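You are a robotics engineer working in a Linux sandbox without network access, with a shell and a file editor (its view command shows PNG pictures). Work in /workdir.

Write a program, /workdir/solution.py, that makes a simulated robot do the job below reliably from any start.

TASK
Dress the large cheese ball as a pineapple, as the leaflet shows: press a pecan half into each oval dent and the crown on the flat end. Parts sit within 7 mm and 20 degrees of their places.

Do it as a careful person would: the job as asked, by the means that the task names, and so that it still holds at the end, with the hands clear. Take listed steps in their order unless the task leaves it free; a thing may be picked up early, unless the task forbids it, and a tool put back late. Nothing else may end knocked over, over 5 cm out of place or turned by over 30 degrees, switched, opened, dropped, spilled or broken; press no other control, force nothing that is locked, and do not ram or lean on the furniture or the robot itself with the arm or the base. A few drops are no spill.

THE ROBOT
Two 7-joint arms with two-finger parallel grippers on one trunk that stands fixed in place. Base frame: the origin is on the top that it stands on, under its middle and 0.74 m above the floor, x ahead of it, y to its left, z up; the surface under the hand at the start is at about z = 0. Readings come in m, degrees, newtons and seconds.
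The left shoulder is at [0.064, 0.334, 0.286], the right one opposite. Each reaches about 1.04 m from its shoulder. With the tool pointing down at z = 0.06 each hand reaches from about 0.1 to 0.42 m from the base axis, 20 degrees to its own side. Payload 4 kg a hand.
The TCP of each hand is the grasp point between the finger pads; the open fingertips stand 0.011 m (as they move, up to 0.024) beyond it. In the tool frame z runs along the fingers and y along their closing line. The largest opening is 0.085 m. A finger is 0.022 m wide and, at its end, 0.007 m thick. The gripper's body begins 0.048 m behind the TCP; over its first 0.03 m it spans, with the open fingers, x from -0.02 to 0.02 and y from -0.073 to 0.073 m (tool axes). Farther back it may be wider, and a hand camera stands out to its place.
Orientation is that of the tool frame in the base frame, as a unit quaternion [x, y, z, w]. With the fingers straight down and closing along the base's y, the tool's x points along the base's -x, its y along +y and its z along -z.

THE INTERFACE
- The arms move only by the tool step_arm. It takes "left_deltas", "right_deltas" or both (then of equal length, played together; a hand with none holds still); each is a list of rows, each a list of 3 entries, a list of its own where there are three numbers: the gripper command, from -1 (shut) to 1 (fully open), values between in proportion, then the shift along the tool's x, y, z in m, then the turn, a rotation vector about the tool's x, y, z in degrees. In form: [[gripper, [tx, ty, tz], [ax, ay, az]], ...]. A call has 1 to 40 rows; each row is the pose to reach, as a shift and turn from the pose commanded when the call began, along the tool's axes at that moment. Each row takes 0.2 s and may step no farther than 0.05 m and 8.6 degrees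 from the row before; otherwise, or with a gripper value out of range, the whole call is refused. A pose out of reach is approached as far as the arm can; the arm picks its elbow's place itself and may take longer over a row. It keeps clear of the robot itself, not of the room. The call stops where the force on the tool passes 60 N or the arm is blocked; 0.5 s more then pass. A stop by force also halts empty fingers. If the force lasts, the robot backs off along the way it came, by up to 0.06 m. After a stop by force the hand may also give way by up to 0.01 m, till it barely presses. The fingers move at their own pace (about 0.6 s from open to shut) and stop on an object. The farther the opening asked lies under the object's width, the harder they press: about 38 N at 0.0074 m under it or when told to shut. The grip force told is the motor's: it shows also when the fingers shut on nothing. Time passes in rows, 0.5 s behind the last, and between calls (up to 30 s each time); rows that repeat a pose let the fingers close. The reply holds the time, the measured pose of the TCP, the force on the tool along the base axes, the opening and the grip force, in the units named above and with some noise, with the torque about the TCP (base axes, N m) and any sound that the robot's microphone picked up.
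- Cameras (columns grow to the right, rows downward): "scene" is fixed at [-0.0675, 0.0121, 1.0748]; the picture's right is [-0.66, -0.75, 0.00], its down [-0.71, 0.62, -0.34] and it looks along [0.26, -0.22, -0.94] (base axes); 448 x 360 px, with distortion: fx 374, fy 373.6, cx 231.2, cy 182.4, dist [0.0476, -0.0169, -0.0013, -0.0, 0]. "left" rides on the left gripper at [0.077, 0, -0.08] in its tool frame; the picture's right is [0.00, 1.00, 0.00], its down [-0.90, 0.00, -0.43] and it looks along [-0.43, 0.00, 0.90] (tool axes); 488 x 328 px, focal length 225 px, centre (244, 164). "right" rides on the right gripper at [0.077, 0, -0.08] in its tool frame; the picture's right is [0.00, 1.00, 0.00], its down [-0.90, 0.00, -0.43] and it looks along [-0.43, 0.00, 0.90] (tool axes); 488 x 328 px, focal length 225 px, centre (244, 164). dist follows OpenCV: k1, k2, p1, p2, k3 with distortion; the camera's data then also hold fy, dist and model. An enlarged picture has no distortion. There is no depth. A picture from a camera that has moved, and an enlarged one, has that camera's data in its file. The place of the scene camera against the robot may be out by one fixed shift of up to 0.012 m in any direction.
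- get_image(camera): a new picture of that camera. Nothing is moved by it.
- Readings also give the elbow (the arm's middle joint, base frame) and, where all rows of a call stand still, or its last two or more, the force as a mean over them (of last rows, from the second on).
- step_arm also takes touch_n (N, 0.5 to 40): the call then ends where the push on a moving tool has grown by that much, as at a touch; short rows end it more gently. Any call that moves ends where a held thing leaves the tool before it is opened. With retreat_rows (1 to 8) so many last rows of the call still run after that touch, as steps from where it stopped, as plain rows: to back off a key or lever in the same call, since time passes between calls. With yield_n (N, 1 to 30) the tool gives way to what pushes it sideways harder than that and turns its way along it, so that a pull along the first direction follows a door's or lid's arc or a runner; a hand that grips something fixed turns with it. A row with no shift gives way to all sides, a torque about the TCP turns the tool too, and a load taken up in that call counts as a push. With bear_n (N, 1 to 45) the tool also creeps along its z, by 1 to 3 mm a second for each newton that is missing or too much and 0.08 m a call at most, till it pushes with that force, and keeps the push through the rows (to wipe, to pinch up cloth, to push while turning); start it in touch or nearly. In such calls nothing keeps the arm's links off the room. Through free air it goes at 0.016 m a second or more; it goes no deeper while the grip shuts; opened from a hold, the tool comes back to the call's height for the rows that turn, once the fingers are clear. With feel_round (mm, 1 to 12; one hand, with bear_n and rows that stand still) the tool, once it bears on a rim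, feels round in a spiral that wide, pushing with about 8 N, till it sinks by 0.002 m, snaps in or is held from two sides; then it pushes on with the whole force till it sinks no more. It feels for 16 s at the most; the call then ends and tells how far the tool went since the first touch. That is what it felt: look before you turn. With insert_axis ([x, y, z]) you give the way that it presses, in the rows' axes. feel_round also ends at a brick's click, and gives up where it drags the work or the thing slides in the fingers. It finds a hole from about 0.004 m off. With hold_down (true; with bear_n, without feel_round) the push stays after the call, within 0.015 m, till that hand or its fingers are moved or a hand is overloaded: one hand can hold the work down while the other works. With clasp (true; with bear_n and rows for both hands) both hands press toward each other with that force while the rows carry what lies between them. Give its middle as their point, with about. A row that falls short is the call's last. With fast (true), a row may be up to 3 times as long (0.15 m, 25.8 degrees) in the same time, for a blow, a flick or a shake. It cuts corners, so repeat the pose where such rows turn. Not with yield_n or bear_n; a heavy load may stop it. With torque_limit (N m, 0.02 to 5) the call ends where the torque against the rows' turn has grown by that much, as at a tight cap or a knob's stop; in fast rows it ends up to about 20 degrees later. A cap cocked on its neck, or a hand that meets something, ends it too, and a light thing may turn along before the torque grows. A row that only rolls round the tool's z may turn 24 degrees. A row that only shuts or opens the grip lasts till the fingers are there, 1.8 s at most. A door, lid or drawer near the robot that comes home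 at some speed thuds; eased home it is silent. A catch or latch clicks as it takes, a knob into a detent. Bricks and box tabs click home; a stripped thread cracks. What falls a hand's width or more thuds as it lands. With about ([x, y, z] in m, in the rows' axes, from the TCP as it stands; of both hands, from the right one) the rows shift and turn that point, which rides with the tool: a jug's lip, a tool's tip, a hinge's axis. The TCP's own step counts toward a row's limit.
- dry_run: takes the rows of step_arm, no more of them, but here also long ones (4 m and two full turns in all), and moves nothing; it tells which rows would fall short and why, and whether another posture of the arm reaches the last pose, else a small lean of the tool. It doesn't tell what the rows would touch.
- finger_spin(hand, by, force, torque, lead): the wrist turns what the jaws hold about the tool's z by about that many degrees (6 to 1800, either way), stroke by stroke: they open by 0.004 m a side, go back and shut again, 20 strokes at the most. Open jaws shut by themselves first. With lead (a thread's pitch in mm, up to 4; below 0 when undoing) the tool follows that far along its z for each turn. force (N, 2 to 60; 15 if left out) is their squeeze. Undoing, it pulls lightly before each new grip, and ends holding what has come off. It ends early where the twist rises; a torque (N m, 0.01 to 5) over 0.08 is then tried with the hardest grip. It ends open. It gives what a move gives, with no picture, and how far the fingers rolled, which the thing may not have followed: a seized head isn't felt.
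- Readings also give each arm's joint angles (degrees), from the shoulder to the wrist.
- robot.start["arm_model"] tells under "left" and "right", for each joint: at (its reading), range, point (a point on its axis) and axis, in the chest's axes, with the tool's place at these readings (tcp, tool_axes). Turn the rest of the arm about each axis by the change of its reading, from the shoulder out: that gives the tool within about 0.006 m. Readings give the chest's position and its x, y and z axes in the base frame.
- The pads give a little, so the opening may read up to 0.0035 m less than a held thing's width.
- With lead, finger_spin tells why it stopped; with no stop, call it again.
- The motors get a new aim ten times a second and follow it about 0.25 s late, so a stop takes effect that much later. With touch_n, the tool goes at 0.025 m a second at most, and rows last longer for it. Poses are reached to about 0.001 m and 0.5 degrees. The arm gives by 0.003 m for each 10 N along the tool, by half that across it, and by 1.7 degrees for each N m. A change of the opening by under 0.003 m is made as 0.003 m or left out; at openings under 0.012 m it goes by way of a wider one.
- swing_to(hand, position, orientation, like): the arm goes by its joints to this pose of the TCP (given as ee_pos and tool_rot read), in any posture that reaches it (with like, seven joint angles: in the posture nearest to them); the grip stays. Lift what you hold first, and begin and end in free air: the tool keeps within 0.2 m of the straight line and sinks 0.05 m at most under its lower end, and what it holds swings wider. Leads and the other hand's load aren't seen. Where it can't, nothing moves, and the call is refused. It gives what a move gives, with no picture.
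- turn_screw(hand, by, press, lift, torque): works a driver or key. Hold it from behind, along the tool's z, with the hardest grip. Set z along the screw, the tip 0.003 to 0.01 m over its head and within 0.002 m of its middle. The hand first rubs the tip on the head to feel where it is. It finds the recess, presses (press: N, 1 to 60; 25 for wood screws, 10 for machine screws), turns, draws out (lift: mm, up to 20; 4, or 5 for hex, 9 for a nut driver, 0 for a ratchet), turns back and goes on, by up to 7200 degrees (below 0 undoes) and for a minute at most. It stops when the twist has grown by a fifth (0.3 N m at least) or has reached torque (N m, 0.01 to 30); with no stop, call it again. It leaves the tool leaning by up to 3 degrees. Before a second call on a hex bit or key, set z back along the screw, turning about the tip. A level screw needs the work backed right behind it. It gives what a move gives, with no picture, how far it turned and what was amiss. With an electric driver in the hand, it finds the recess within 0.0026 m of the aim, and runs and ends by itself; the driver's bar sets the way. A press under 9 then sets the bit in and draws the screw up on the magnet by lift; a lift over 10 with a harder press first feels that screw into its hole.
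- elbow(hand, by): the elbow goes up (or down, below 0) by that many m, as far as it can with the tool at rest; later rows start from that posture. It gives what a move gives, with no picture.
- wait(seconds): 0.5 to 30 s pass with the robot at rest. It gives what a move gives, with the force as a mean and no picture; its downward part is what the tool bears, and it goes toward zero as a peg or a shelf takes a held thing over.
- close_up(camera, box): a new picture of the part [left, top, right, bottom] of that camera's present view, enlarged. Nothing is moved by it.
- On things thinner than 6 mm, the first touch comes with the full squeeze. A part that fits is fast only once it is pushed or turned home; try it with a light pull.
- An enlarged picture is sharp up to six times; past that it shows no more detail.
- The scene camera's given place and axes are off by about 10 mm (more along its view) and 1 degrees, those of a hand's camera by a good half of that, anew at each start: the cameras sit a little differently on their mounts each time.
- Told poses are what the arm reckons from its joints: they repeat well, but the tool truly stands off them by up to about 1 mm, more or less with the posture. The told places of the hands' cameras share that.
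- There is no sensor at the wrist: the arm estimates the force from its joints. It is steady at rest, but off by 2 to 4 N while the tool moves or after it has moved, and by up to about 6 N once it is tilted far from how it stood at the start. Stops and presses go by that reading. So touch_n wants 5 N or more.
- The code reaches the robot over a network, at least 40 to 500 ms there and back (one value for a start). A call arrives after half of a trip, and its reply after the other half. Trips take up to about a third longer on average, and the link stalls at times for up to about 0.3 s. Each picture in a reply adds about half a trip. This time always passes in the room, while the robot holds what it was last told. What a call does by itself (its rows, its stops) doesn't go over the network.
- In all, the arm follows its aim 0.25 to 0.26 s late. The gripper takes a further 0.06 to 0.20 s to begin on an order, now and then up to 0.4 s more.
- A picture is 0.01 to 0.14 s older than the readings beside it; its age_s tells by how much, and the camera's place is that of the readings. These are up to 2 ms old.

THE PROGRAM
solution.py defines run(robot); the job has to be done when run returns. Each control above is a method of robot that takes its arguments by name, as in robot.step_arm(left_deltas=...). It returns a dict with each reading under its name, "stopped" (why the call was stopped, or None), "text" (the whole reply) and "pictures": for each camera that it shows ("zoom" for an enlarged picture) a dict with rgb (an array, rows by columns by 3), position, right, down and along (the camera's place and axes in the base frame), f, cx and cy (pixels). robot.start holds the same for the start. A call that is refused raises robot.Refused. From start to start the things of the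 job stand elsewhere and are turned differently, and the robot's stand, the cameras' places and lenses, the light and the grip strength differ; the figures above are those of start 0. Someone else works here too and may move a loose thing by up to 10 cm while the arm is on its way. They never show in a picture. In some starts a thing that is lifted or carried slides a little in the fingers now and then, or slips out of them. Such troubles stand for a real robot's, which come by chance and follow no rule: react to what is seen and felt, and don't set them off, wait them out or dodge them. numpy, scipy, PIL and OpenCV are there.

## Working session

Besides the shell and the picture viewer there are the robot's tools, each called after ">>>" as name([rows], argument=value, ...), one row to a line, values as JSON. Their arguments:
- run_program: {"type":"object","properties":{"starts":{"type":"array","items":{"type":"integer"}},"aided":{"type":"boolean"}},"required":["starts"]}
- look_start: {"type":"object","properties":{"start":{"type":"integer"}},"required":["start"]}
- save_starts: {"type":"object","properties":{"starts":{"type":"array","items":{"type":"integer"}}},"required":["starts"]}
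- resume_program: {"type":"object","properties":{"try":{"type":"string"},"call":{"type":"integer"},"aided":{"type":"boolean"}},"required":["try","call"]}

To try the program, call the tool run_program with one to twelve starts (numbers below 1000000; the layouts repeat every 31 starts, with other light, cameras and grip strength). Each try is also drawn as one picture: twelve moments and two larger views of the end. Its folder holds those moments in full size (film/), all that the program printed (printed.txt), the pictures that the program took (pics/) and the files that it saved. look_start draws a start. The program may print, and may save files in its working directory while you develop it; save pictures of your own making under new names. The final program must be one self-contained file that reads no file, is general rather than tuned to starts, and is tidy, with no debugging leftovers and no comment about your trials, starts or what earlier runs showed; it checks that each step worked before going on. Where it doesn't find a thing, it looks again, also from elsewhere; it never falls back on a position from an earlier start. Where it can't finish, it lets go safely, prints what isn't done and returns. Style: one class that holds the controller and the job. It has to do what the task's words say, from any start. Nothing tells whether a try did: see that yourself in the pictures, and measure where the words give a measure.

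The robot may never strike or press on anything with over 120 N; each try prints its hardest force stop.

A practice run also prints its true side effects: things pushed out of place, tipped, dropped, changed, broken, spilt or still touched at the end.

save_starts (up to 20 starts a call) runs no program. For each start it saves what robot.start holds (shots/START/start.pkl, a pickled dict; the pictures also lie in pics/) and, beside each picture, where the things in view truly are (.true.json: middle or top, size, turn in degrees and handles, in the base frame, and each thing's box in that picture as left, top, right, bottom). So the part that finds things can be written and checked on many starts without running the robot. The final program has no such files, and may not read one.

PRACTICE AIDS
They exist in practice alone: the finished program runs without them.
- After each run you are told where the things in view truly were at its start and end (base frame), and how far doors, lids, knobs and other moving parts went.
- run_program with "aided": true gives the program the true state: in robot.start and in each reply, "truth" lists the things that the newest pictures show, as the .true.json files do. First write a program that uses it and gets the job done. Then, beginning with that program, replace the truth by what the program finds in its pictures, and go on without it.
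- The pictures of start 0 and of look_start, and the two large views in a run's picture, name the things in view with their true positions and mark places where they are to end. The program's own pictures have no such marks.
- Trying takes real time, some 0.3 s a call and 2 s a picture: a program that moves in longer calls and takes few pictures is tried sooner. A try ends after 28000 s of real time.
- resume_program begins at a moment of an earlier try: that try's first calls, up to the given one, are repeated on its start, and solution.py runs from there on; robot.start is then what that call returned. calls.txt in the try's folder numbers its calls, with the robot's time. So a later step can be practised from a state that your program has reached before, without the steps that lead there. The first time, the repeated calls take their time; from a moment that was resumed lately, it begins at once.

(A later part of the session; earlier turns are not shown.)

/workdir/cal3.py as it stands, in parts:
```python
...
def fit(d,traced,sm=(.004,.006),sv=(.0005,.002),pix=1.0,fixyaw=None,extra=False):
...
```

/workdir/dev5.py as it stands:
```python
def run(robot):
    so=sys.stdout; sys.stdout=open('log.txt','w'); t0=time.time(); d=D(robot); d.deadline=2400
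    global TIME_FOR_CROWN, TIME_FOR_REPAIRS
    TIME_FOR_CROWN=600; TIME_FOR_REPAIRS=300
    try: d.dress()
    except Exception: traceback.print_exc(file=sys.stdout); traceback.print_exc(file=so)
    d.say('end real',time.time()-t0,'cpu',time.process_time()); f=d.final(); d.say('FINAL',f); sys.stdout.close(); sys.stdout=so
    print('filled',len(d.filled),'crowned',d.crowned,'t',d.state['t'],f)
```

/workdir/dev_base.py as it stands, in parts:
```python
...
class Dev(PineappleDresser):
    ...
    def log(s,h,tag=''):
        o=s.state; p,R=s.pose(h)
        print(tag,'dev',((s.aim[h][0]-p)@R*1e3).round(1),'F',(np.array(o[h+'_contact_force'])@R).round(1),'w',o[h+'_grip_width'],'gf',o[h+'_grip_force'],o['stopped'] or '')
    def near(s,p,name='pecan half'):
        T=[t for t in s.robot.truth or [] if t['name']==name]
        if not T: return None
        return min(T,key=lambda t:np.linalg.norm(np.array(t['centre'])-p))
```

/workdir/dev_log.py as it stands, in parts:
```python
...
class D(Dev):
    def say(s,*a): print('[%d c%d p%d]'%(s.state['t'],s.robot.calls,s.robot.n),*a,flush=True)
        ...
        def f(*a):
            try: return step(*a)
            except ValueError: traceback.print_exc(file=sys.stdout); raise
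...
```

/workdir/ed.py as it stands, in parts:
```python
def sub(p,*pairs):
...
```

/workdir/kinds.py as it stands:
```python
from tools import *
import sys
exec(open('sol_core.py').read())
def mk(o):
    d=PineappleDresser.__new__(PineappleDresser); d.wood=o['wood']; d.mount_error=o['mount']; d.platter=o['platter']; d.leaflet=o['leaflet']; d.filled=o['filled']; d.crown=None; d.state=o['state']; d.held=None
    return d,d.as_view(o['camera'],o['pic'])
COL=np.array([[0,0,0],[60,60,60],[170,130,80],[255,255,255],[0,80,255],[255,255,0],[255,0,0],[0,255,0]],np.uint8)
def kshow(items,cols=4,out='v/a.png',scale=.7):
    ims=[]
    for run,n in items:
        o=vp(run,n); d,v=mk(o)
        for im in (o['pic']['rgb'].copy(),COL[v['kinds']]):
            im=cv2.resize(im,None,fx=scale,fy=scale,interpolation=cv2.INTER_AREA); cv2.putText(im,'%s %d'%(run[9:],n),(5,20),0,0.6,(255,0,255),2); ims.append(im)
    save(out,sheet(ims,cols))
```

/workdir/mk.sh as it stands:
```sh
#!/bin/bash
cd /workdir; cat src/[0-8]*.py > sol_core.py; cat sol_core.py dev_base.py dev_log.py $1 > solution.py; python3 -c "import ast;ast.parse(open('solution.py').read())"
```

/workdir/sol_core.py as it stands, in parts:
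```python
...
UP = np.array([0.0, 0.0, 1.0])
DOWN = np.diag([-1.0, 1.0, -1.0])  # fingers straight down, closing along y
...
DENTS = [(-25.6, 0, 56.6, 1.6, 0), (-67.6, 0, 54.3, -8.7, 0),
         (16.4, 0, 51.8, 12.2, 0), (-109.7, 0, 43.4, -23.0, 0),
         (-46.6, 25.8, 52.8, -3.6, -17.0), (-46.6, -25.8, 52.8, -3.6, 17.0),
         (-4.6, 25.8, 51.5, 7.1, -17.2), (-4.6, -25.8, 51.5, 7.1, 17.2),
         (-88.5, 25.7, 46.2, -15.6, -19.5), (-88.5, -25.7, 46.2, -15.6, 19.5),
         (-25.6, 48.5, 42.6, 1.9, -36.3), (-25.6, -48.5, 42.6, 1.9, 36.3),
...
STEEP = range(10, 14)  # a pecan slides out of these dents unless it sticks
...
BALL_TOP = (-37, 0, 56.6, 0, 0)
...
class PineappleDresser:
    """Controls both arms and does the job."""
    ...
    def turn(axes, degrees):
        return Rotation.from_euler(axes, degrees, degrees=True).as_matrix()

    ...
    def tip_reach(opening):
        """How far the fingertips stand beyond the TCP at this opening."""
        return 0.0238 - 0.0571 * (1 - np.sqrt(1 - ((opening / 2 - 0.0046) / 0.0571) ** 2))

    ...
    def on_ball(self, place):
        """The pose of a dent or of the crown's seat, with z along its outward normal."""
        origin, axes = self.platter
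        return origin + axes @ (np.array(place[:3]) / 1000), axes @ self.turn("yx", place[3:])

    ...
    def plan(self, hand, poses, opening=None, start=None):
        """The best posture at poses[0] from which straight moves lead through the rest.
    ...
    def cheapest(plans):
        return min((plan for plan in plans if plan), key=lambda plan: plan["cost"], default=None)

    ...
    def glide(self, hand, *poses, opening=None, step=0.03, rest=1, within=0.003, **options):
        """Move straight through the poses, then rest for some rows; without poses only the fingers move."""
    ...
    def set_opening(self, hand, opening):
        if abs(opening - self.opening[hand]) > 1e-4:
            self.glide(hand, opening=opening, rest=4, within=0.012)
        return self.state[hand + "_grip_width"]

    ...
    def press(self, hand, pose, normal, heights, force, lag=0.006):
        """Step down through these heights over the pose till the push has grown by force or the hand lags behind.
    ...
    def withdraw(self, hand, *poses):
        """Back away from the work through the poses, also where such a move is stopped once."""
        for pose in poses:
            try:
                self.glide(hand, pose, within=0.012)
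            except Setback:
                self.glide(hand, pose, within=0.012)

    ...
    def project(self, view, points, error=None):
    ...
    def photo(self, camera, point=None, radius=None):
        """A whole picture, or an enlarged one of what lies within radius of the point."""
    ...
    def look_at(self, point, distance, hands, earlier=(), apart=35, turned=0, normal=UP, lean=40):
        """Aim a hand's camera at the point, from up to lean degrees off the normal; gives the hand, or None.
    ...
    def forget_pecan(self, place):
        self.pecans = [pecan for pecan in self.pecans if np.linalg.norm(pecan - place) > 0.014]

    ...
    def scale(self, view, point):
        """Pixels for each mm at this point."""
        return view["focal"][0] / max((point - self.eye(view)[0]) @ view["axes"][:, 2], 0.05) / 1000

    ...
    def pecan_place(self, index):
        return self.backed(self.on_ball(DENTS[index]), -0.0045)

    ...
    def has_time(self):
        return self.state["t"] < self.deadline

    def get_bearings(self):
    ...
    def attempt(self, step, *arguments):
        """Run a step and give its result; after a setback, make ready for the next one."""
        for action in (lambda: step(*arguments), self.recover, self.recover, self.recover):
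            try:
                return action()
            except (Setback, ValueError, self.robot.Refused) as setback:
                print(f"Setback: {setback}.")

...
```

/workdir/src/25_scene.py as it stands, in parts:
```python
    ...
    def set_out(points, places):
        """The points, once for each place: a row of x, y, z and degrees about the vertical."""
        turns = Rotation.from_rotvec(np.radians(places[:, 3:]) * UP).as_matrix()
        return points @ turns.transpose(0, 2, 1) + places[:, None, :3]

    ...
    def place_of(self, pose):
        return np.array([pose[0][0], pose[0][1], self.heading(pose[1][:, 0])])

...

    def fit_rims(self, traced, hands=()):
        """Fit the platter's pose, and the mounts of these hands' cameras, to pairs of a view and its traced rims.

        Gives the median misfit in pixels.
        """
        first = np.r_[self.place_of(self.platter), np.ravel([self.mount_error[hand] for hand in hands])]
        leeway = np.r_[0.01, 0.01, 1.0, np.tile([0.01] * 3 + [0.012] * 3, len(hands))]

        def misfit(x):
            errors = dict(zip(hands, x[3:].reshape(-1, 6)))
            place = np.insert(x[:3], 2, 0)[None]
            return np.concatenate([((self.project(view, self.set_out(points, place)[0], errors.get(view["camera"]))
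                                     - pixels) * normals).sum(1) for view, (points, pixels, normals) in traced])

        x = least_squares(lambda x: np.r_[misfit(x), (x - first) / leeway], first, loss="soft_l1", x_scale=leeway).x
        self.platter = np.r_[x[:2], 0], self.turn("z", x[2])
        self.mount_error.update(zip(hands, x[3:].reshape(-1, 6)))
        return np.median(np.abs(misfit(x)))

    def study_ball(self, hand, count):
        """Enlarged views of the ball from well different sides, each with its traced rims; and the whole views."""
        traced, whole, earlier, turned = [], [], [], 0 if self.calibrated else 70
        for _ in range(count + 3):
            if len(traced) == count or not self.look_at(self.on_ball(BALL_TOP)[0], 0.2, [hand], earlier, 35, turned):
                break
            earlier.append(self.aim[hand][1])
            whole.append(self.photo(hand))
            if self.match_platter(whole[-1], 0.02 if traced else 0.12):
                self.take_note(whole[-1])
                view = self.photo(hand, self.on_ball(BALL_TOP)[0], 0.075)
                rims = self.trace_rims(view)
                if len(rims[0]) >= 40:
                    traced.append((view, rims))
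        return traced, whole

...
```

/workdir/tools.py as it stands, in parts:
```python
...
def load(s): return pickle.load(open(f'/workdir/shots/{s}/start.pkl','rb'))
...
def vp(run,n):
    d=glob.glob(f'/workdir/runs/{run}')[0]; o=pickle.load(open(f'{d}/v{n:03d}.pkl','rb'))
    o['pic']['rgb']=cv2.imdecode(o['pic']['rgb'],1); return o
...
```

```bash
cd /workdir; cat > cal4.py <<'E'
from cal3 import *
import time
np.set_printoptions(suppress=True,linewidth=200)
V=[dict(sv=(1e-7,1e-7),sm=(.01,.012)),dict(),dict(sv=(.0007,1e-7)),dict(sv=(.0007,1e-7),pix=2.),dict(sv=(.0005,.001),pix=2.)]
def go(f):
    d=PineappleDresser.__new__(PineappleDresser); d.platter,d.mount_error,traced,b=pickle.load(open(f,'rb')); o=[]
    for kw in V:
        x,m=fit(d,traced,**kw); o.append(np.r_[(x[:3]-[*b['centre'][:2],b['yaw']])*[1e3,1e3,1],m,x[[8,14]]*57.3])
    return o
A=np.array(Pool(2).map(go,sorted(glob.glob('v/tr_*.pkl'))))
for k,kw in enumerate(V): print(kw,'mean',A[:,k].mean(0).round(2),'sd',A[:,k].std(0).round(2),'max',np.abs(A[:,k]).max(0).round(2))
print(A[:,3,2].round(1))
E
time python3 cal4.py
```

```text
{'sv': (1e-07, 1e-07), 'sm': (0.01, 0.012)} mean [ 0.2   0.93  0.1   0.48 -0.19 -0.08] sd [0.9  0.62 0.7  0.12 0.6  0.71] max [2.43 1.8  2.12 0.74 1.77 1.82]
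{} mean [ 0.14  0.77 -0.04  0.27 -0.05  0.06] sd [0.76 0.6  0.28 0.02 0.28 0.26] max [2.21 1.58 0.61 0.3  0.67 0.46]
{'sv': (0.0007, 1e-07)} mean [ 0.09  0.87 -0.04  0.27 -0.05  0.05] sd [0.81 0.66 0.27 0.02 0.29 0.28] max [2.48 1.79 0.52 0.3  0.69 0.5 ]
{'sv': (0.0007, 1e-07), 'pix': 2.0} mean [ 0.08  0.88 -0.06  0.27 -0.04  0.06] sd [0.82 0.66 0.29 0.02 0.26 0.25] max [2.51 1.78 0.62 0.3  0.67 0.49]
{'sv': (0.0005, 0.001), 'pix': 2.0} mean [ 0.09  0.87 -0.06  0.27 -0.04  0.06] sd [0.81 0.65 0.29 0.02 0.26 0.25] max [2.49 1.77 0.64 0.3  0.67 0.48]
[ 0.5  0.  -0.6  0.5 -0.3  0.1  0.   0.1  0.   0.2 -0.  -0.  -0.5 -0.4  0.2 -0.1 -0.2 -0.5 -0.6 -0.1  0.   0.2 -0.   0.1]
real	1m39.347s
user	3m9.788s
sys	0m0.467s
```

```bash
cd /workdir; python3 - <<'E'
from ed import sub
sub('src/25_scene.py',(('    def fit_rims(self','    def study_ball'),'''    def fit_rims(self, traced, hands=()):
        """Fit the platter's pose, and the mounts of these hands' cameras, to pairs of a view and its traced rims.

        Each view may also be a little out of place, as the arm is. Gives the median misfit in pixels.
        """
        count = 3 + 6 * len(hands)
        first = np.r_[self.place_of(self.platter), np.zeros(count - 3 + 3 * len(traced))]
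        leeway = np.r_[0.05, 0.05, 10, np.tile([0.004] * 3 + [0.006] * 3, len(hands)), [0.0007] * 3 * len(traced)]

        def mounts(x):
            return self.mount_error | dict(zip(hands, x[3:count].reshape(-1, 6)))

        def misfit(x):
            place, errors, parts = np.insert(x[:3], 2, 0)[None], mounts(x), []
            for (view, (points, pixels, normals)), shift in zip(traced, x[count:].reshape(-1, 3)):
                shown = self.project(view, self.set_out(points, place)[0] + shift, errors[view["camera"]])
                parts.append(((shown - pixels) * normals).sum(1))
            return np.concatenate(parts)

        x = least_squares(lambda x: np.r_[misfit(x) / 1.5, (x - first) / leeway], first, x_scale=leeway,
                          loss="soft_l1", f_scale=1.5).x
        self.platter, self.mount_error = (np.r_[x[:2], 0], self.turn("z", x[2])), mounts(x)
        return np.median(np.abs(misfit(x)))

'''))
E
python3 --version; cat ed.py; ./mk.sh dev5.py; grep -n "def study_ball" -B4 src/25_scene.py; time python3 cal.py 2>&1 | sed -e 's/\[[0-9, ]*\] -> \[[0-9, ]*\]//' | head -30
```

```text
Python 3.13.15
def sub(p,*pairs):
    s=open(p).read()
    for a,b in pairs:
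        if isinstance(a,tuple):
            i=s.index(a[0]); j=s.index(a[1],i); s=s[:i]+b+s[j:]
        else:
            assert s.count(a)==1,(p,a,s.count(a)); s=s.replace(a,b)
    open(p,'w').write(s)
161-                          loss="soft_l1", f_scale=1.5).x
162-        self.platter, self.mount_error = (np.r_[x[:2], 0], self.turn("z", x[2])), mounts(x)
163-        return np.median(np.abs(misfit(x)))
164-
165:    def study_ball(self, hand, count):
053_start25  mis 0.31 off [0.2 1.5 0.4] l 7.6mm 0.11° d0.0 r 4.4mm 0.75° d0.1
059_start0  mis 0.24 off [0.  1.  0.1] l 6.5mm 0.40° d0.1 r 5.8mm 0.31° d0.1
059_start11  mis 0.28 off [ 0.4  1.2 -0.6] l 5.8mm 0.67° d0.2 r 5.5mm 0.44° d0.1
059_start13  mis 0.25 off [2.1 0.7 0.5] l 6.2mm 0.44° d0.0 r 6.3mm 0.32° d0.0
059_start14  mis 0.27 off [ 0.4  1.3 -0.3] l 6.3mm 0.54° d0.1 r 1.1mm 0.67° d0.2
059_start2  mis 0.29 off [-0.1  0.6  0. ] l 8.6mm 0.47° d0.0 r 2.7mm 0.52° d0.1
059_start21  mis 0.27 off [1.1 1.8 0. ] l 8.9mm 0.78° d0.1 r 7.7mm 0.80° d0.0
059_start26  mis 0.25 off [-0.9 -0.5  0.1] l 4.2mm 0.17° d0.1 r 5.3mm 0.37° d0.0
059_start3  mis 0.26 off [0.6 0.6 0.1] l 3.4mm 0.49° d0.0 r 9.9mm 0.38° d0.1
059_start4  mis 0.27 off [-1.   1.1  0.2] l 14.7mm 0.19° d0.6 r 10.2mm 0.57° d0.1
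059_start5  mis 0.29 off [0.5 0.6 0. ] l 6.9mm 0.75° d0.1 r 10.7mm 0.44° d0.1
059_start9  mis 0.27 off [ 0.3  1.  -0. ] l 8.3mm 0.72° d0.1 r 11.2mm 0.42° d0.1
060_start10  mis 0.25 off [-2.5  0.6 -0.5] l 4.5mm 0.41° d0.1 r 12.2mm 0.38° d0.2
060_start15  mis 0.26 off [-0.5  0.8 -0.4] l 4.8mm 0.18° d0.1 r 13.1mm 0.52° d0.1
060_start17  mis 0.29 off [0.5 1.6 0.2] l 6.6mm 0.70° d0.1 r 9.6mm 0.44° d0.1
060_start19  mis 0.30 off [ 0.5  0.9 -0.1] l 8.0mm 0.63° d0.2 r 6.8mm 0.52° d0.1
060_start20  mis 0.30 off [ 0.5  0.2 -0.2] l 14.1mm 0.47° d0.0 r 6.6mm 0.47° d0.0
060_start22  mis 0.24 off [ 0.2  0.7 -0.4] l 7.6mm 0.81° d0.0 r 4.2mm 1.18° d0.2
060_start23  mis 0.30 off [-0.5  1.2 -0.5] l 6.7mm 0.69° d0.0 r 4.7mm 0.34° d0.1
060_start24  mis 0.28 off [ 0.1  1.4 -0.1] l 3.4mm 0.50° d0.1 r 5.5mm 0.57° d0.1
060_start27  mis 0.25 off [0.2 1.5 0.1] l 4.5mm 0.19° d0.1 r 6.6mm 0.54° d0.1
060_start28  mis 0.27 off [-0.2 -1.2  0.3] l 16.8mm 0.39° d0.9 r 7.6mm 0.08° d0.4
060_start29  mis 0.24 off [ 0.1  1.5 -0.1] l 8.3mm 0.23° d0.1 r 4.6mm 0.55° d0.0
060_start30  mis 0.28 off [0.1 1.1 0.1] l 6.4mm 0.66° d0.1 r 9.4mm 0.36° d0.1
real	0m39.472s
user	1m11.857s
sys	0m3.627s
```

```bash
cd /workdir; for s in 10 15 17 19 20 22 24 27 28 29 30; do echo "## $s"; awk '/=== crown/{c=1} /=== (firm|look_over|dent)/{c=0} c' runs/060_start$s/log.txt | grep "take\|press\|crown error\|Setb" | sed -e 's/array//g' -e 's/  */ /g' -e 's/ c[0-9]* p[0-9]*//' -e 's/cost.*tilt/tilt/' | awk '/press/{printf "%s %s %s F0 %s ..%s %s %s %s\n",$1,$2,$4,$8,$(NF-3),$(NF-2),$(NF-1),$NF; next} /take/{printf "%s sl%s ",$3,$NF; next} {print}' | head -$([ $s = 24 -o $s = 29 ] && echo 24 || echo 6); done
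```

```text
## 10
[2693] crown error inf TRUE (([ 93., 81., 208.]), 0)
[2693] crown error inf TRUE (([ 93., 81., 208.]), 0)
right sl15 [2743] press True F0 0.7 ..-1.2:0.9 -1.4:2.4 -1.5:2.3 -1.7:3.1
[2755] crown error 0.2 TRUE (([-0., 0., 48.]), 60)
[2764] crown error 0.2 TRUE (([-0., 0., 48.]), 60)
[3097] crown error 0.5 TRUE (([-0., 0., 48.]), 60)
## 15
[1531] crown error inf TRUE (([125., 155., 262.]), 0)
[1531] crown error inf TRUE (([125., 155., 262.]), 0)
right sl15 [1566] press True F0 1.3 ..2.3:-0.4 1.3:2.4 1.3:2.4 1.1:3.5
[1579] crown error 0.7 TRUE (([-4., 1., 48.]), 60)
[1587] crown error 0.7 TRUE (([-4., 1., 48.]), 60)
[1909] crown error 3.8 TRUE (([-4., 1., 48.]), 60)
## 17
[1307] crown error inf TRUE (([ 88., 63., 199.]), 0)
[1307] crown error inf TRUE (([ 88., 63., 199.]), 0)
right sl0 [1358] press True F0 -1.2 ..1.6:-0.7 0.5:0.0 0.5:2.2 0.4:4.0
[1382] crown error 2.3 TRUE (([-0., 2., 48.]), 60)
[1395] crown error 2.3 TRUE (([-0., 2., 48.]), 60)
[1671] crown error 2.0 TRUE (([-0., 2., 48.]), 60)
## 19
[1637] crown error inf TRUE (([112., 215., 240.]), 0)
[1637] crown error inf TRUE (([112., 215., 240.]), 0)
right sl15 [1678] press True F0 -0.2 ..-0.5:0.9 -0.6:2.3 -0.6:2.4 -1.0:4.5
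[1693] crown error 0.7 TRUE (([-2., -0., 48.]), 60)
[1702] crown error 0.7 TRUE (([-2., -0., 48.]), 60)
[2060] crown error 1.2 TRUE (([-2., -0., 48.]), 60)
## 20
[2192] crown error inf TRUE (([ 73., 84., 173.]), 0)
[2192] crown error inf TRUE (([ 73., 84., 173.]), 0)
right sl0 [2244] press True F0 -1.4 ..-1.0:2.2 -1.0:2.3 -1.0:2.3 -1.7:4.3
[2269] crown error inf TRUE (([23., -4., 50.]), 78)
[2269] crown error inf TRUE (([23., -4., 50.]), 78)
right sl30 [2353] press True F0 2.6 ..0.5:-0.2 -0.2:1.8 -0.2:1.9 -0.3:3.2
## 22
[1959] crown error inf TRUE (([114., 72., 243.]), 0)
[1959] crown error inf TRUE (([114., 72., 243.]), 0)
right sl15 [2057] press False F0 -0.8 ..-5.4:3.0 -6.4:3.5 -6.6:2.9 -7.7:3.6
[2074] crown error 1.6 TRUE (([-0., -9., 48.]), 60)
[2086] crown error 3.2 TRUE (([-0., -9., 48.]), 60)
[2502] crown error 2.4 TRUE (([-0., -9., 48.]), 60)
## 24
[2069] crown error inf TRUE (([110., 143., 236.]), 0)
[2069] crown error inf TRUE (([110., 143., 236.]), 0)
right sl0 [2123] press True F0 0.6 ..-0.6:0.7 -0.7:2.4 -0.7:2.3 -0.9:3.2
[2144] crown error inf TRUE (([ 24., -19., 60.]), 96)
[2144] crown error inf TRUE (([ 24., -19., 60.]), 96)
right sl60 [2215] press False F0 7.8 ..-4.8:-0.8 -4.9:-0.8 -5.5:-0.6 -6.0:-0.9
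[2234] crown error inf TRUE (([23., -1., 57.]), 90)
[2234] crown error inf TRUE (([23., -1., 57.]), 90)
right sl45 [2295] press True F0 1.6 ..4.3:5.4 4.1:7.5 4.0:6.7 3.6:8.4
[2313] crown error inf TRUE (([23., 0., 57.]), 92)
[2313] crown error inf TRUE (([23., 0., 57.]), 92)
right sl60 [2351] press True F0 2.2 ..8.9:0.0 6.6:-0.4 6.1:5.9 5.6:8.9
[2368] crown error inf TRUE (([23., -1., 58.]), 93)
[2368] crown error inf TRUE (([23., -1., 58.]), 93)
right sl60 [2416] press True F0 5.9 ..3.9:4.3 3.9:4.3 3.8:6.3 3.5:7.6
[2433] crown error 3.2 TRUE (([ 2., -1., 51.]), 53)
[2451] crown error 4.7 TRUE (([ 2., -1., 51.]), 53)
[2792] crown error inf TRUE (([ 2., -1., 51.]), 53)
[2792] crown error inf TRUE (([ 2., -1., 51.]), 53)
right sl0 Setback: the fingers closed on nothing.
[2863] crown error inf TRUE (([24., -0., 58.]), 92)
[2863] crown error inf TRUE (([24., -0., 58.]), 92)
right sl45 [2927] press False F0 1.6 ..-2.6:7.3 -3.7:7.5 -4.1:7.5 -4.9:7.3
[2949] crown error inf TRUE (([23., 0., 57.]), 92)
## 27
[1539] crown error inf TRUE (([ 84., 141., 191.]), 0)
[1539] crown error inf TRUE (([ 84., 141., 191.]), 0)
right sl15 [1582] press True F0 0.6 ..0.7:-0.7 0.7:-0.8 0.6:1.4 0.5:3.0
[1596] crown error 2.6 TRUE (([-0., 0., 48.]), 60)
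[1606] crown error 2.6 TRUE (([-0., 0., 48.]), 60)
[1892] crown error 1.8 TRUE (([-0., 0., 48.]), 60)
## 28
[1618] crown error inf TRUE (([-199., -105., -298.]), 0)
[1618] crown error inf TRUE (([-199., -105., -298.]), 0)
right sl30 [1681] press True F0 0.6 ..-1.3:1.1 -2.3:1.5 -2.3:1.3 -2.4:3.7
[1701] crown error 1.1 TRUE (([-2., -5., 48.]), 60)
[1716] crown error 1.1 TRUE (([-2., -5., 48.]), 60)
[2082] crown error 2.2 TRUE (([-2., -5., 48.]), 60)
## 29
[1703] crown error inf TRUE (([ 80., 139., 186.]), 0)
[1703] crown error inf TRUE (([ 80., 139., 186.]), 0)
right sl0 [1742] press True F0 -1.6 ..-0.9:-0.5 -0.9:0.8 -1.0:0.8 -1.1:3.3
[1758] crown error 2.8 TRUE (([-1., 2., 47.]), 60)
[1767] crown error 4.6 TRUE (([-1., 2., 47.]), 60)
right sl0 Setback: the right hand did not arrive: stopped in row 4 (right hand): the held thing left the tool; the commanded pose is now the measured one.
[1801] crown error 5.2 TRUE (([ 0., 3., 49.]), 60)
[1810] crown error 5.2 TRUE (([ 0., 3., 49.]), 60)
right sl0 Setback: the fingers closed on nothing.
[1856] crown error inf TRUE (([22., 3., 57.]), 96)
[1856] crown error inf TRUE (([22., 3., 57.]), 96)
right sl45 [1910] press False F0 1.1 ..-5.5:0.4 -5.5:0.3 -7.0:1.4 -7.0:1.3
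[1925] crown error inf TRUE (([26., -8., 63.]), 98)
[1925] crown error inf TRUE (([26., -8., 63.]), 98)
right sl60 [1956] press True F0 0.5 ..2.8:0.2 2.8:0.2 2.3:3.1 2.3:3.3
[1974] crown error inf TRUE (([-1., 6., 51.]), 50)
[1974] crown error inf TRUE (([-1., 6., 51.]), 50)
right sl0 Setback: the right hand did not arrive: stopped in row 4 (right hand): the held thing left the tool; the commanded pose is now the measured one.
[2007] crown error inf TRUE (([-1., 5., 51.]), 50)
[2007] crown error inf TRUE (([-1., 5., 51.]), 50)
right sl0 Setback: the fingers closed on nothing.
[2054] crown error inf TRUE (([24., 12., 60.]), 96)
[2054] crown error inf TRUE (([24., 12., 60.]), 96)
right sl45 [2097] press True F0 -1.1 ..-1.0:4.2 -1.0:4.3 -1.2:5.0 -2.0:6.6
## 30
[2648] crown error inf TRUE (([121., 183., 257.]), 0)
[2648] crown error inf TRUE (([121., 183., 257.]), 0)
right sl0 [2706] press True F0 -3.9 ..0.4:1.6 0.4:1.7 0.3:3.3 0.2:4.6
[2722] crown error 2.4 TRUE (([-1., -1., 49.]), 60)
[2735] crown error 2.4 TRUE (([-1., -1., 49.]), 60)
[3070] crown error 3.1 TRUE (([-1., -1., 49.]), 60)
```

```bash
cd /workdir; cat > dev14.py <<'E'
class E(D):
    drop=False
    def lay_in(s,hand,index,tool,force):
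        if not s.drop: return super().lay_in(hand,index,tool,force)
        n=s.on_ball(DENTS[index])[1][:,2]
        s.glide(hand,(tool[0]+.002*n,tool[1]),step=.003,rest=3,within=.012); s.held=None
        s.glide(hand,opening=s.state[hand+'_grip_width']+.004,rest=8,within=.012); return True
    tap=False
    def press_home(s,plan,index,pecan):
        if s.tap: return super().press_home(plan,index,pecan)
        s.filled.add(index); s.forget_pecan(pecan[0])
    def watch(s,tag,times):
        top=s.on_ball(BALL_TOP)[0]; hand=s.look_at(top,.2,s.hands,lean=20); s.set_opening(hand,.07)
        for k in range(times):
            s.state=s.robot.wait(seconds=30 if k else 2); s.photo(hand,top,.09); s.say('WATCH',tag,k)
def run(robot):
    so=sys.stdout; sys.stdout=open('log.txt','w'); d=E(robot); d.deadline=900
    try:
        d.get_bearings(); d.attempt(d.calibrate); par=int(abs(robot.start['left_ee_pos'][0])*1e4)%2
        for i in range(10):
            d.drop=bool((i+par)%2) if i>1 else True
            d.say('MODE',i,'drop' if d.drop else 'grip')
            for _ in range(4):
                if i not in d.filled and d.has_time(): d.attempt(d.fill_dent,i)
            if i==3: d.attempt(d.watch,'a',3)
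        d.attempt(d.watch,'b',5); d.tap=True; d.deadline=1500
        for i in sorted(d.filled): d.attempt(d.firm_up,i)
        d.attempt(d.watch,'c',5)
    except Exception: traceback.print_exc(file=sys.stdout); traceback.print_exc(file=so)
    d.say('end'); sys.stdout.close(); sys.stdout=so
E
./mk.sh dev14.py
```

```text
(no output)
```

>>> run_program(starts=[19,24,20,22,15,27], aided=true)

```text
start 19: the program ran to its end; ended at 1211 s after 609 calls; force stops 0; side effects: none; picture: runs/061_start19/film.png
truly, at the start (base frame, m): large cheese ball middle [0.367, -0.208, 0.029], turned -91.0 degrees; pecan half middle [0.364, 0.021, 0.013], turned 141.0 degrees; pecan half middle [0.506, 0.056, 0.005], turned 124.0 degrees; pecan half middle [0.448, -0.54, 0.005], turned 106.0 degrees; pecan half middle [0.343, 0.159, 0.013], turned 77.0 degrees; pecan half middle [0.315, -0.419, 0.005], turned -171.0 degrees; pecan half middle [0.211, -0.227, 0.005], turned -151.0 degrees; pecan half middle [0.635, -0.537, 0.005], turned -73.0 degrees; pecan half middle [0.54, 0.186, 0.005], turned -75.0 degrees; pecan half middle [0.159, -0.338, 0.005], turned 30.0 degrees; pecan half middle [0.474, 0.141, 0.005], turned 55.0 degrees; pecan half middle [0.161, -0.158, 0.005], turned 9.0 degrees; pecan half middle [0.298, 0.259, 0.005], turned -110.0 degrees; pineapple crown middle [0.576, -0.536, 0.05], turned 174.0 degrees; pecan board middle [0.34, -0.53, 0.004], turned -90.0 degrees; leaflet middle [0.63, -0.201, 0.133], turned -86.0 degrees
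truly, at the end (base frame, m): large cheese ball middle [0.369, -0.209, 0.029], turned -91.0 degrees; pecan half middle [0.339, -0.159, 0.056], turned 88.0 degrees; pecan half middle [0.101, -0.562, 0.005], turned -3.0 degrees; pecan half middle [0.396, -0.204, 0.056], turned 87.0 degrees; pecan half middle [0.443, -0.64, 0.005], turned 103.0 degrees; pecan half middle [0.37, -0.136, 0.059], turned 92.0 degrees; pecan half middle [0.341, -0.115, 0.049], turned -96.0 degrees; pecan half middle [0.211, -0.227, 0.005], turned -151.0 degrees; pecan half middle [0.635, -0.537, 0.005], turned -73.0 degrees; pecan half middle [0.338, -0.203, 0.055], turned -89.0 degrees; pecan half middle [0.159, -0.338, 0.005], turned 30.0 degrees; pecan half middle [0.369, -0.226, 0.056], turned 88.0 degrees; pecan half middle [0.397, -0.119, 0.051], turned 94.0 degrees; pecan half middle [0.368, -0.183, 0.061], turned -96.0 degrees; pecan half middle [0.397, -0.161, 0.057], turned -90.0 degrees; pineapple crown middle [0.576, -0.536, 0.05], turned 174.0 degrees

start 24: the program ran to its end; ended at 1348 s after 607 calls; force stops 0; side effects: none; picture: runs/061_start24/film.png
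truly, at the start (base frame, m): large cheese ball middle [0.379, -0.218, 0.029], turned -94.0 degrees; pecan half middle [0.413, 0.017, 0.005], turned 102.0 degrees; pecan half middle [0.33, -0.468, 0.013], turned 175.0 degrees; pecan half middle [0.617, 0.066, 0.005], turned -72.0 degrees; pecan half middle [0.521, -0.466, 0.005], turned 143.0 degrees; pecan half middle [0.308, 0.289, 0.005], turned 146.0 degrees; pecan half middle [0.294, -0.519, 0.013], turned -6.0 degrees; pecan half middle [0.375, 0.116, 0.009], turned -118.0 degrees; pecan half middle [0.467, -0.48, 0.005], turned -112.0 degrees; pecan half middle [0.454, 0.096, 0.005], turned 163.0 degrees; pecan half middle [0.217, -0.538, 0.005], turned -24.0 degrees; pecan half middle [0.305, 0.087, 0.013], turned -180.0 degrees; pecan half middle [0.178, -0.364, 0.005], turned 102.0 degrees; pecan half middle [0.331, 0.203, 0.009], turned 94.0 degrees; pecan half middle [0.175, -0.228, 0.005], turned 70.0 degrees; pineapple crown middle [0.498, -0.545, 0.05], turned -4.0 degrees
truly, at the end (base frame, m): large cheese ball middle [0.381, -0.218, 0.029], turned -94.0 degrees; pecan half middle [0.353, -0.167, 0.056], turned 86.0 degrees; pecan half middle [0.33, -0.468, 0.013], turned 175.0 degrees; pecan half middle [0.617, 0.066, 0.005], turned -72.0 degrees; pecan half middle [0.358, -0.125, 0.05], turned -99.0 degrees; pecan half middle [0.386, -0.192, 0.061], turned 85.0 degrees; pecan half middle [0.413, -0.126, 0.05], turned 91.0 degrees; pecan half middle [0.388, -0.144, 0.058], turned -94.0 degrees; pecan half middle [0.467, -0.48, 0.005], turned -112.0 degrees; pecan half middle [0.38, -0.234, 0.056], turned -95.0 degrees; pecan half middle [0.407, -0.215, 0.056], turned 83.0 degrees; pecan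 half middle [0.412, -0.17, 0.057], turned -94.0 degrees; pecan half middle [0.178, -0.364, 0.005], turned 102.0 degrees; pecan half middle [0.218, -0.164, 0.005], turned -44.0 degrees; pecan half middle [0.351, -0.212, 0.055], turned 88.0 degrees; pineapple crown middle [0.498, -0.545, 0.05], turned -4.0 degrees

start 20: the program ran to its end; ended at 1415 s after 668 calls; force stops 0; side effects: none; picture: runs/061_start20/film.png
truly, at the start (base frame, m): large cheese ball middle [0.334, -0.158, 0.029], turned -89.0 degrees; pecan half middle [0.34, 0.079, 0.005], turned -59.0 degrees; pecan half middle [0.089, -0.593, 0.005], turned 26.0 degrees; pecan half middle [0.258, 0.309, 0.005], turned -21.0 degrees; pecan half middle [0.339, -0.63, 0.005], turned 154.0 degrees; pecan half middle [0.245, 0.157, 0.013], turned 44.0 degrees; pecan half middle [0.204, -0.345, 0.009], turned 111.0 degrees; pecan half middle [0.49, 0.224, 0.005], turned 3.0 degrees; pecan half middle [0.484, -0.489, 0.005], turned -154.0 degrees; pecan half middle [0.193, -0.1, 0.005], turned -45.0 degrees; pecan half middle [0.148, -0.267, 0.005], turned 3.0 degrees; pecan half middle [0.198, 0.221, 0.013], turned 117.0 degrees; pecan half middle [0.143, -0.194, 0.005], turned 168.0 degrees; pecan half middle [0.408, 0.148, 0.005], turned -53.0 degrees; pecan half middle [0.308, -0.493, 0.013], turned -37.0 degrees; pineapple crown middle [0.422, -0.402, 0.05], turned 76.0 degrees
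truly, at the end (base frame, m): large cheese ball middle [0.335, -0.159, 0.029], turned -90.0 degrees; pecan half middle [0.306, -0.154, 0.055], turned -87.0 degrees; pecan half middle [0.089, -0.593, 0.005], turned 26.0 degrees; pecan half middle [0.305, -0.067, 0.049], turned 85.0 degrees; pecan half middle [0.336, -0.176, 0.056], turned -89.0 degrees; pecan half middle [0.362, -0.109, 0.057], turned -89.0 degrees; pecan half middle [0.361, -0.067, 0.05], turned 95.0 degrees; pecan half middle [0.337, -0.132, 0.061], turned -91.0 degrees; pecan half middle [0.18, -0.001, 0.005], turned -45.0 degrees; pecan half middle [0.193, -0.1, 0.005], turned -45.0 degrees; pecan half middle [0.148, -0.267, 0.005], turned 3.0 degrees; pecan half middle [0.335, -0.088, 0.059], turned 91.0 degrees; pecan half middle [0.143, -0.194, 0.005], turned 168.0 degrees; pecan half middle [0.304, -0.109, 0.056], turned -90.0 degrees; pecan half middle [0.362, -0.153, 0.056], turned 89.0 degrees; pineapple crown middle [0.422, -0.402, 0.05], turned 76.0 degrees

start 22: the program ran to its end; ended at 1151 s after 491 calls; force stops 0; side effects: none; picture: runs/061_start22/film.png
truly, at the start (base frame, m): large cheese ball middle [0.387, -0.225, 0.029], turned -88.0 degrees; pecan half middle [0.242, -0.197, 0.005], turned 121.0 degrees; pecan half middle [0.292, -0.585, 0.013], turned -11.0 degrees; pecan half middle [0.417, 0.175, 0.005], turned 58.0 degrees; pecan half middle [0.424, -0.675, 0.005], turned -7.0 degrees; pecan half middle [0.242, -0.105, 0.005], turned 162.0 degrees; pecan half middle [0.188, -0.615, 0.005], turned 30.0 degrees; pecan half middle [0.305, 0.085, 0.013], turned 170.0 degrees; pecan half middle [0.351, -0.533, 0.013], turned -99.0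 degrees; pecan half middle [0.421, 0.266, 0.005], turned -82.0 degrees; pecan half middle [0.31, -0.441, 0.013], turned -56.0 degrees; pecan half middle [0.132, -0.123, 0.005], turned 18.0 degrees; pecan half middle [0.286, -0.7, 0.005], turned -102.0 degrees; pecan half middle [0.406, 0.03, 0.005], turned 169.0 degrees; pecan half middle [0.239, -0.258, 0.005], turned 4.0 degrees; pineapple crown middle [0.469, -0.548, 0.05], turned 76.0 degrees
truly, at the end (base frame, m): large cheese ball middle [0.386, -0.224, 0.029], turned -88.0 degrees; pecan half middle [0.242, -0.197, 0.005], turned 121.0 degrees; pecan half middle [0.351, -0.178, 0.055], turned 91.0 degrees; pecan half middle [0.383, -0.148, 0.058], turned 92.0 degrees; pecan half middle [0.382, -0.11, 0.047], turned 92.0 degrees; pecan half middle [0.357, -0.134, 0.051], turned 87.0 degrees; pecan half middle [0.414, -0.177, 0.057], turned 93.0 degrees; pecan half middle [0.415, -0.221, 0.055], turned 90.0 degrees; pecan half middle [0.385, -0.198, 0.061], turned -88.0 degrees; pecan half middle [0.31, -0.441, 0.013], turned -56.0 degrees; pecan half middle [0.354, -0.224, 0.054], turned 94.0 degrees; pecan half middle [0.386, -0.243, 0.055], turned -89.0 degrees; pecan half middle [0.413, -0.131, 0.049], turned 97.0 degrees; pecan half middle [0.239, -0.258, 0.005], turned 4.0 degrees; pineapple crown middle [0.469, -0.548, 0.05], turned 76.0 degrees; leaflet middle [0.636, -0.22, 0.133], turned -90.0 degrees

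start 15: the program ran to its end; ended at 1247 s after 655 calls; force stops 0; side effects: none; picture: runs/061_start15/film.png
truly, at the start (base frame, m): large cheese ball middle [0.313, -0.174, 0.029], turned -89.0 degrees; pecan half middle [0.287, 0.242, 0.011], turned 69.0 degrees; pecan half middle [0.165, -0.31, 0.005], turned 81.0 degrees; pecan half middle [0.183, -0.043, 0.005], turned -86.0 degrees; pecan half middle [0.436, -0.428, 0.005], turned -36.0 degrees; pecan half middle [0.429, 0.096, 0.005], turned 106.0 degrees; pecan half middle [0.388, -0.557, 0.01], turned 98.0 degrees; pecan half middle [0.339, 0.132, 0.013], turned 13.0 degrees; pecan half middle [0.217, -0.45, 0.011], turned 26.0 degrees; pecan half middle [0.219, 0.093, 0.013], turned -4.0 degrees; pecan half middle [0.157, -0.437, 0.005], turned 38.0 degrees; pecan half middle [0.126, 0.171, 0.005], turned -30.0 degrees; pecan half middle [0.556, -0.385, 0.005], turned 18.0 degrees; pecan half middle [0.435, 0.05, 0.005], turned 4.0 degrees; pecan half middle [0.271, -0.568, 0.013], turned -173.0 degrees; pineapple crown middle [0.472, -0.522, 0.05], turned -104.0 degrees
truly, at the end (base frame, m): large cheese ball middle [0.313, -0.175, 0.029], turned -89.0 degrees; pecan half middle [0.287, 0.242, 0.011], turned 69.0 degrees; pecan half middle [0.165, -0.31, 0.005], turned 81.0 degrees; pecan half middle [0.284, -0.171, 0.055], turned -87.0 degrees; pecan half middle [0.436, -0.428, 0.005], turned -36.0 degrees; pecan half middle [0.341, -0.126, 0.057], turned 91.0 degrees; pecan half middle [0.341, -0.168, 0.056], turned -92.0 degrees; pecan half middle [0.313, -0.024, 0.022], turned 89.0 degrees; pecan half middle [0.283, -0.08, 0.049], turned -94.0 degrees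; pecan half middle [0.34, -0.084, 0.051], turned -85.0 degrees; pecan half middle [0.157, -0.437, 0.005], turned 38.0 degrees; pecan half middle [0.314, -0.149, 0.061], turned -89.0 degrees; pecan half middle [0.314, -0.192, 0.056], turned 91.0 degrees; pecan half middle [0.283, -0.127, 0.056], turned -90.0 degrees; pecan half middle [0.313, -0.103, 0.059], turned -89.0 degrees; pineapple crown middle [0.472, -0.522, 0.05], turned -104.0 degrees

start 27: the program ran to its end; ended at 1350 s after 682 calls; force stops 0; side effects: none; picture: runs/061_start27/film.png
truly, at the start (base frame, m): large cheese ball middle [0.389, -0.227, 0.029], turned -97.0 degrees; pecan half middle [0.195, -0.113, 0.005], turned -106.0 degrees; pecan half middle [0.183, -0.186, 0.005], turned 153.0 degrees; pecan half middle [0.303, -0.013, 0.005], turned -179.0 degrees; pecan half middle [0.36, 0.094, 0.013], turned 14.0 degrees; pecan half middle [0.238, 0.027, 0.005], turned 92.0 degrees; pecan half middle [0.544, 0.094, 0.005], turned -60.0 degrees; pecan half middle [0.256, -0.577, 0.011], turned -141.0 degrees; pecan half middle [0.178, 0.095, 0.005], turned -23.0 degrees; pecan half middle [0.583, -0.501, 0.005], turned -132.0 degrees; pecan half middle [0.447, 0.237, 0.005], turned 134.0 degrees; pecan half middle [0.226, -0.18, 0.005], turned 83.0 degrees; pineapple crown middle [0.496, -0.509, 0.05], turned 88.0 degrees; pecan board middle [0.34, 0.11, 0.004], turned -90.0 degrees; leaflet middle [0.628, -0.204, 0.133], turned -91.0 degrees; pecan board middle [0.34, -0.53, 0.004], turned -90.0 degrees
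truly, at the end (base frame, m): large cheese ball middle [0.388, -0.226, 0.029], turned -97.0 degrees; pecan half middle [0.22, -0.28, 0.005], turned -91.0 degrees; pecan half middle [0.429, -0.139, 0.049], turned -92.0 degrees; pecan half middle [0.419, -0.226, 0.055], turned 81.0 degrees; pecan half middle [0.086, -0.462, 0.005], turned -46.0 degrees; pecan half middle [0.424, -0.183, 0.056], turned -96.0 degrees; pecan half middle [0.386, -0.244, 0.056], turned -97.0 degrees; pecan half middle [0.368, -0.175, 0.057], turned 82.0 degrees; pecan half middle [0.166, -0.501, 0.005], turned -15.0 degrees; pecan half middle [0.373, -0.133, 0.051], turned 78.0 degrees; pecan half middle [0.363, -0.218, 0.056], turned -95.0 degrees; pecan half middle [0.397, -0.154, 0.059], turned 83.0 degrees; pecan half middle [0.402, -0.114, 0.048], turned -97.0 degrees; pecan half middle [0.391, -0.199, 0.061], turned 83.0 degrees; pecan half middle [0.226, -0.18, 0.005], turned 83.0 degrees; pineapple crown middle [0.496, -0.509, 0.05], turned 88.0 degrees
```

```bash
cd /workdir; cat > creep.py <<'E'
from kinds import *
import re
def flow(d,a,b,idx):
    out={}
    for i in idx:
        p=d.pecan_place(i)[0]; c=d.project(a,p); pm=d.scale(a,p); r=int(15*pm)
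        A,B=(np.clip((v['light']-2)*70,0,255).astype(np.uint8) for v in (a,b))
        q,ok,_=cv2.calcOpticalFlowPyrLK(A,B,c.astype(np.float32)[None],None,winSize=(2*r,2*r),maxLevel=1)
        out[i]=(q[0]-c)/pm
    return out
for run in sorted(glob.glob('runs/061_*')):
    L=open(run+'/log.txt').read(); run=run[5:]
    mode=dict((int(i),m[0]) for i,m in re.findall(r'MODE (\d+) (\w+)',L)); W={}
    for t,p,tag,k in re.findall(r'\[(\d+) c\d+ p(\d+)\] WATCH (\w) (\d)',L): W.setdefault(tag,[]).append((int(t),int(p)))
    print('##',run)
    for tag,w in W.items():
        os_=[vp(run,p) for t,p in w]; d,a=mk(os_[0]); idx=sorted(os_[0]['filled'])
        F=[flow(d,a,mk(o)[1],idx) for o in os_[1:]]
        print(tag,' '.join('%d%s:%s'%(i,mode[i],'/'.join('%.0f'%(100*np.linalg.norm(f[i])) for f in (F[0],F[-1]))) for i in idx))
E
python3 creep.py
```

```text
## 061_start15
a 0d:16/6 1d:6/3 2g:10/4
b 0d:7/5 1d:10/7 2g:4/7 4g:6/2 5d:8/5 6g:11/12 7d:6/5 8g:6/1 9d:15/13
c 0d:2/1 1d:8/3 2g:5/2 4g:4/1 5d:7/4 6g:8/2 7d:4/2 8g:3/3 9d:11/5
## 061_start19
a 0d:4/23 1d:2/13 2g:2/16
b 0d:8/1 1d:8/1 2g:11/2 4g:7/0 5d:9/1 6g:13/1 7d:11/2 8g:22/0 9d:9/1
c 0d:1/25 1d:1/10 2g:1/21 4g:1/12 5d:1/11 6g:1/9 7d:1/16 8g:0/31 9d:0/10
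## 061_start20
a 0d:4/1 1d:9/4 2g:2/1
b 0d:7/3 1d:6/2 2g:3/1 4g:8/3 5d:2/1 6g:4/2 7d:3/2 8g:5/3 9d:5/1
c 0d:11/11 1d:23/24 2g:6/7 4g:18/17 5d:23/23 6g:24/21 7d:16/16 8g:5/5 9d:13/13
## 061_start22
a 0d:8/5 1d:11/7 2d:8/3 3g:18/9
b 0d:2/2 1d:4/3 2d:3/1 3g:4/4 4d:3/1 5g:2/1 6d:2/2 7g:1/1 8d:2/2 9g:4/1
c 0d:1/1 2d:3/3 3g:0/2 4d:6/6 6d:5/6 7g:5/7 8d:1/1 9g:2/1
## 061_start24
b 0d:2/9 1d:4/10 2g:3/9 4g:2/3 5d:2/5 6g:4/9 7d:2/2 8g:1/1 9d:3/2
c 2g:6/10 4g:4/7 5d:9/9 6g:5/5 7d:8/9 8g:5/5 9d:8/7
## 061_start27
a 0d:32/2 1d:29/1 2d:38/1 3g:26/1
b 0d:1/4 1d:5/2 2d:0/5 3g:1/3 4d:5/8 5g:2/2 6d:2/5 7g:1/2 8d:4/3 9g:3/5
c 0d:3/2 1d:4/3 2d:1/1 3g:2/1 4d:6/6 5g:2/2 6d:5/1 7g:2/0 8d:3/4 9g:1/2
```

```bash
cd /workdir; python3 track.py '061_*'; grep -h "Setb" runs/061_*/log.txt | sort | uniq -c; grep -A12 "MODE 3" runs/061_start19/log.txt | cut -c1-170
```

```text
## runs/061_start15
  0 120(p24):0,-1 605(p117):-1,1 last seen 1246
  1 152(p30):-2,0 605(p117):-4,1 last seen 1246
  2 245(p41):-1,-1 605(p117):-0,1 last seen 1246
## runs/061_start19
  0 96(p20):0,1 575(p100):0,-1 last seen 1210
  1 125(p26):-2,1 661(p113):-5,2 997(p148):-5,-0 last seen 1210
  5 477(p78):-1,-2 663(p114):-3,-3 last seen 1210
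## runs/061_start20
  1 199(p32):-1,0 646(p111):-3,0 last seen 1414
  3 347(p58):-16,0 564(p98):-16,2 last seen 620
  5 604(p105):-3,-1 1088(p162):-2,-3 last seen 1414
## runs/061_start22
  1 164(p29):-2,0 252(p41):-4,1 602(p86):-6,1 1017(p133):-8,-0 last seen 1150
  4 370(p52):1,1 518(p72):1,2 last seen 1150
  5 417(p58):1,-0 602(p86):-0,-3 882(p113):-0,-5 last seen 1150
  7 518(p72):0,1 994(p130):1,-1 1017(p133):3,-5 last seen 1150
## runs/061_start24
  0 120(p22):-1,0 653(p103):-1,2 last seen 1347
  1 260(p41):-2,0 653(p103):-3,2 789(p119):-5,2 last seen 1347
  5 599(p97):-1,-2 1066(p154):-2,-5 last seen 1347
  8 767(p117):-1,-1 770(p118):-2,1 789(p119):-4,-1 last seen 1347
## runs/061_start27
  1 120(p26):-2,-1 418(p66):-4,0 last seen 1349
  2 228(p43):-1,-0 589(p89):1,0 last seen 1349
  4 385(p60):0,1 1057(p150):-0,3 last seen 1349
      4 Setback: a pecan has left its place.
      1 Setback: it is not where it was seen.
      5 Setback: it slipped out of the fingers.
      2 Setback: its shape is not seen clearly.
      1 Setback: no grip fits the pecan.
      1 Setback: the fingers closed on nothing.
      1 Setback: the fingers met something.
      9 Setback: the pecan does not lie well in its dent.
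      2 Setback: there is no bare spot within reach.
[168 c104 p34] MODE 3 drop
[168 c104 p34] === dent 3
[168 c104 p34] inspect pecan [0.505 0.06  0.008] hints 7
[175 c109 p37]    -> [0.5052 0.0564 0.0045] yaw -57 tilt 0 flat True mis 0.21 [1, 1] true ([0.506, 0.056, 0.005], 124.0, 0)
[175 c109 p37] take right cost 0.0 gap 0.0060 w 0.0181 tilt 0 clear 0.045 
    lifted dev [-0.1 -0.2  0.5] F [0.7 1.2 1.3] w 0.0167 gf 10.8 
[199 c125 p40]    in 3 False  TRUE err [-44.   2.  -8.] yaw 2 tilt 36
Setback: the pecan does not lie well in its dent.
recover dev [ 0.2 -0.1 -0. ] F [ 2.6 -1.1 -0.8] w 0.0211 gf 0.0 
[199 c125 p40] locate_platter
[201 c127 p41]    match True [0. 0. 0.]
[204 c130 p43]    match True [0. 0. 0.]
[212 c134 p45]    match True [0. 0. 0.]
```

```bash
cd /workdir
cat > dev15.py <<'E'
class E(D):
    mode='t'
    def lay_in(s,hand,index,tool,force):
        if s.mode!='d': return super().lay_in(hand,index,tool,force)
        n=s.on_ball(DENTS[index])[1][:,2]
        s.glide(hand,(tool[0]+.002*n,tool[1]),step=.003,rest=3,within=.012); s.held=None
        s.glide(hand,opening=s.state[hand+'_grip_width']+.004,rest=8,within=.012); return True
    def press_home(s,plan,index,pecan):
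        if s.mode=='t': return super().press_home(plan,index,pecan)
        if s.mode=='u' and index not in STEEP:
            hand,(hover,_,(_,axes))=plan['hand'],plan['poses']; normal=s.on_ball(DENTS[index])[1][:,2]
            top=pecan[0]+.0045*normal-s.tip_reach(0)*axes[:,2],axes
            s.set_opening(hand,0); s.press(hand,top,normal,np.arange(.004,-.0061,-.0008),3,.0025)
            s.glide(hand,(top[0]+.006*normal,axes),step=.002,rest=0,within=.012); s.withdraw(hand,hover); s.set_opening(hand,.03)
        s.filled.add(index); s.forget_pecan(pecan[0])
    def where(s,tag):
        top=s.on_ball(BALL_TOP)[0]; hand=s.look_at(top,.2,s.hands,lean=20); s.set_opening(hand,.07); s.photo(hand,top,.1); s.photo(hand)
        b=s.near(top,'large cheese ball'); keep=s.platter; s.platter=(np.r_[b['centre'][:2],0],s.turn('z',b['yaw'])); o=[]
        for i in sorted(s.filled):
            c,R=s.pecan_place(i); e=(s.near(c)['centre']-c)@R*1e3; o.append('%d:%.0f,%.0f'%(i,e[0],e[1]))
        s.say('WHERE',tag,b['centre'],b['yaw'],*o)
    def shove(s,step):
        s.crown=None; P,R=s.platter; plans=[]
        for h in s.hands:
            for roll in (0,180):
                A=R@s.turn('z',90+roll)@DOWN; at=lambda x,z:(P+R@[x,0,0]+(z+s.tip_reach(0))*UP,A)
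                plans.append(s.plan(h,[at(.235,.12),at(.235,.006)],0))
                if plans[-1]: plans[-1]['end']=at(.178,.006)
        p=s.cheapest(plans); h=p['hand']; s.set_opening(h,0); s.go(p); s.glide(h,p['poses'][1],within=.012)
        try: s.glide(h,p['end'],step=step,rest=2,within=.02)
        except Setback as e: print(e)
        s.log(h,'shove'); s.withdraw(h,p['poses'][1],p['poses'][0])
def run(robot):
    so=sys.stdout; sys.stdout=open('log.txt','w'); d=E(robot); d.deadline=DEAD
    try:
        d.get_bearings(); d.attempt(d.calibrate); par=int(abs(robot.start['left_ee_pos'][0])*1e4)
        for i in DO:
            d.mode=MODES[(i+par)%len(MODES)] if i<10 else 'g'
            if i==3 and d.mode=='d': d.mode='g'
            d.say('MODE',i,d.mode)
            for _ in range(4):
                if i not in d.filled and d.has_time(): d.attempt(d.fill_dent,i)
        d.attempt(d.holds,None); d.attempt(d.where,0)
        for k,step in enumerate((.02,.03,.049)):
            d.attempt(d.shove,step); d.attempt(d.where,k+1)
    except Exception: traceback.print_exc(file=sys.stdout); traceback.print_exc(file=so)
    d.say('end'); sys.stdout.close(); sys.stdout=so
E
(cat dev15.py; echo "DEAD=300; DO=(0,1,7,9); MODES='ddt'") > /tmp/d.py; ./mk.sh /tmp/d.py
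```

```text
(no output)
```

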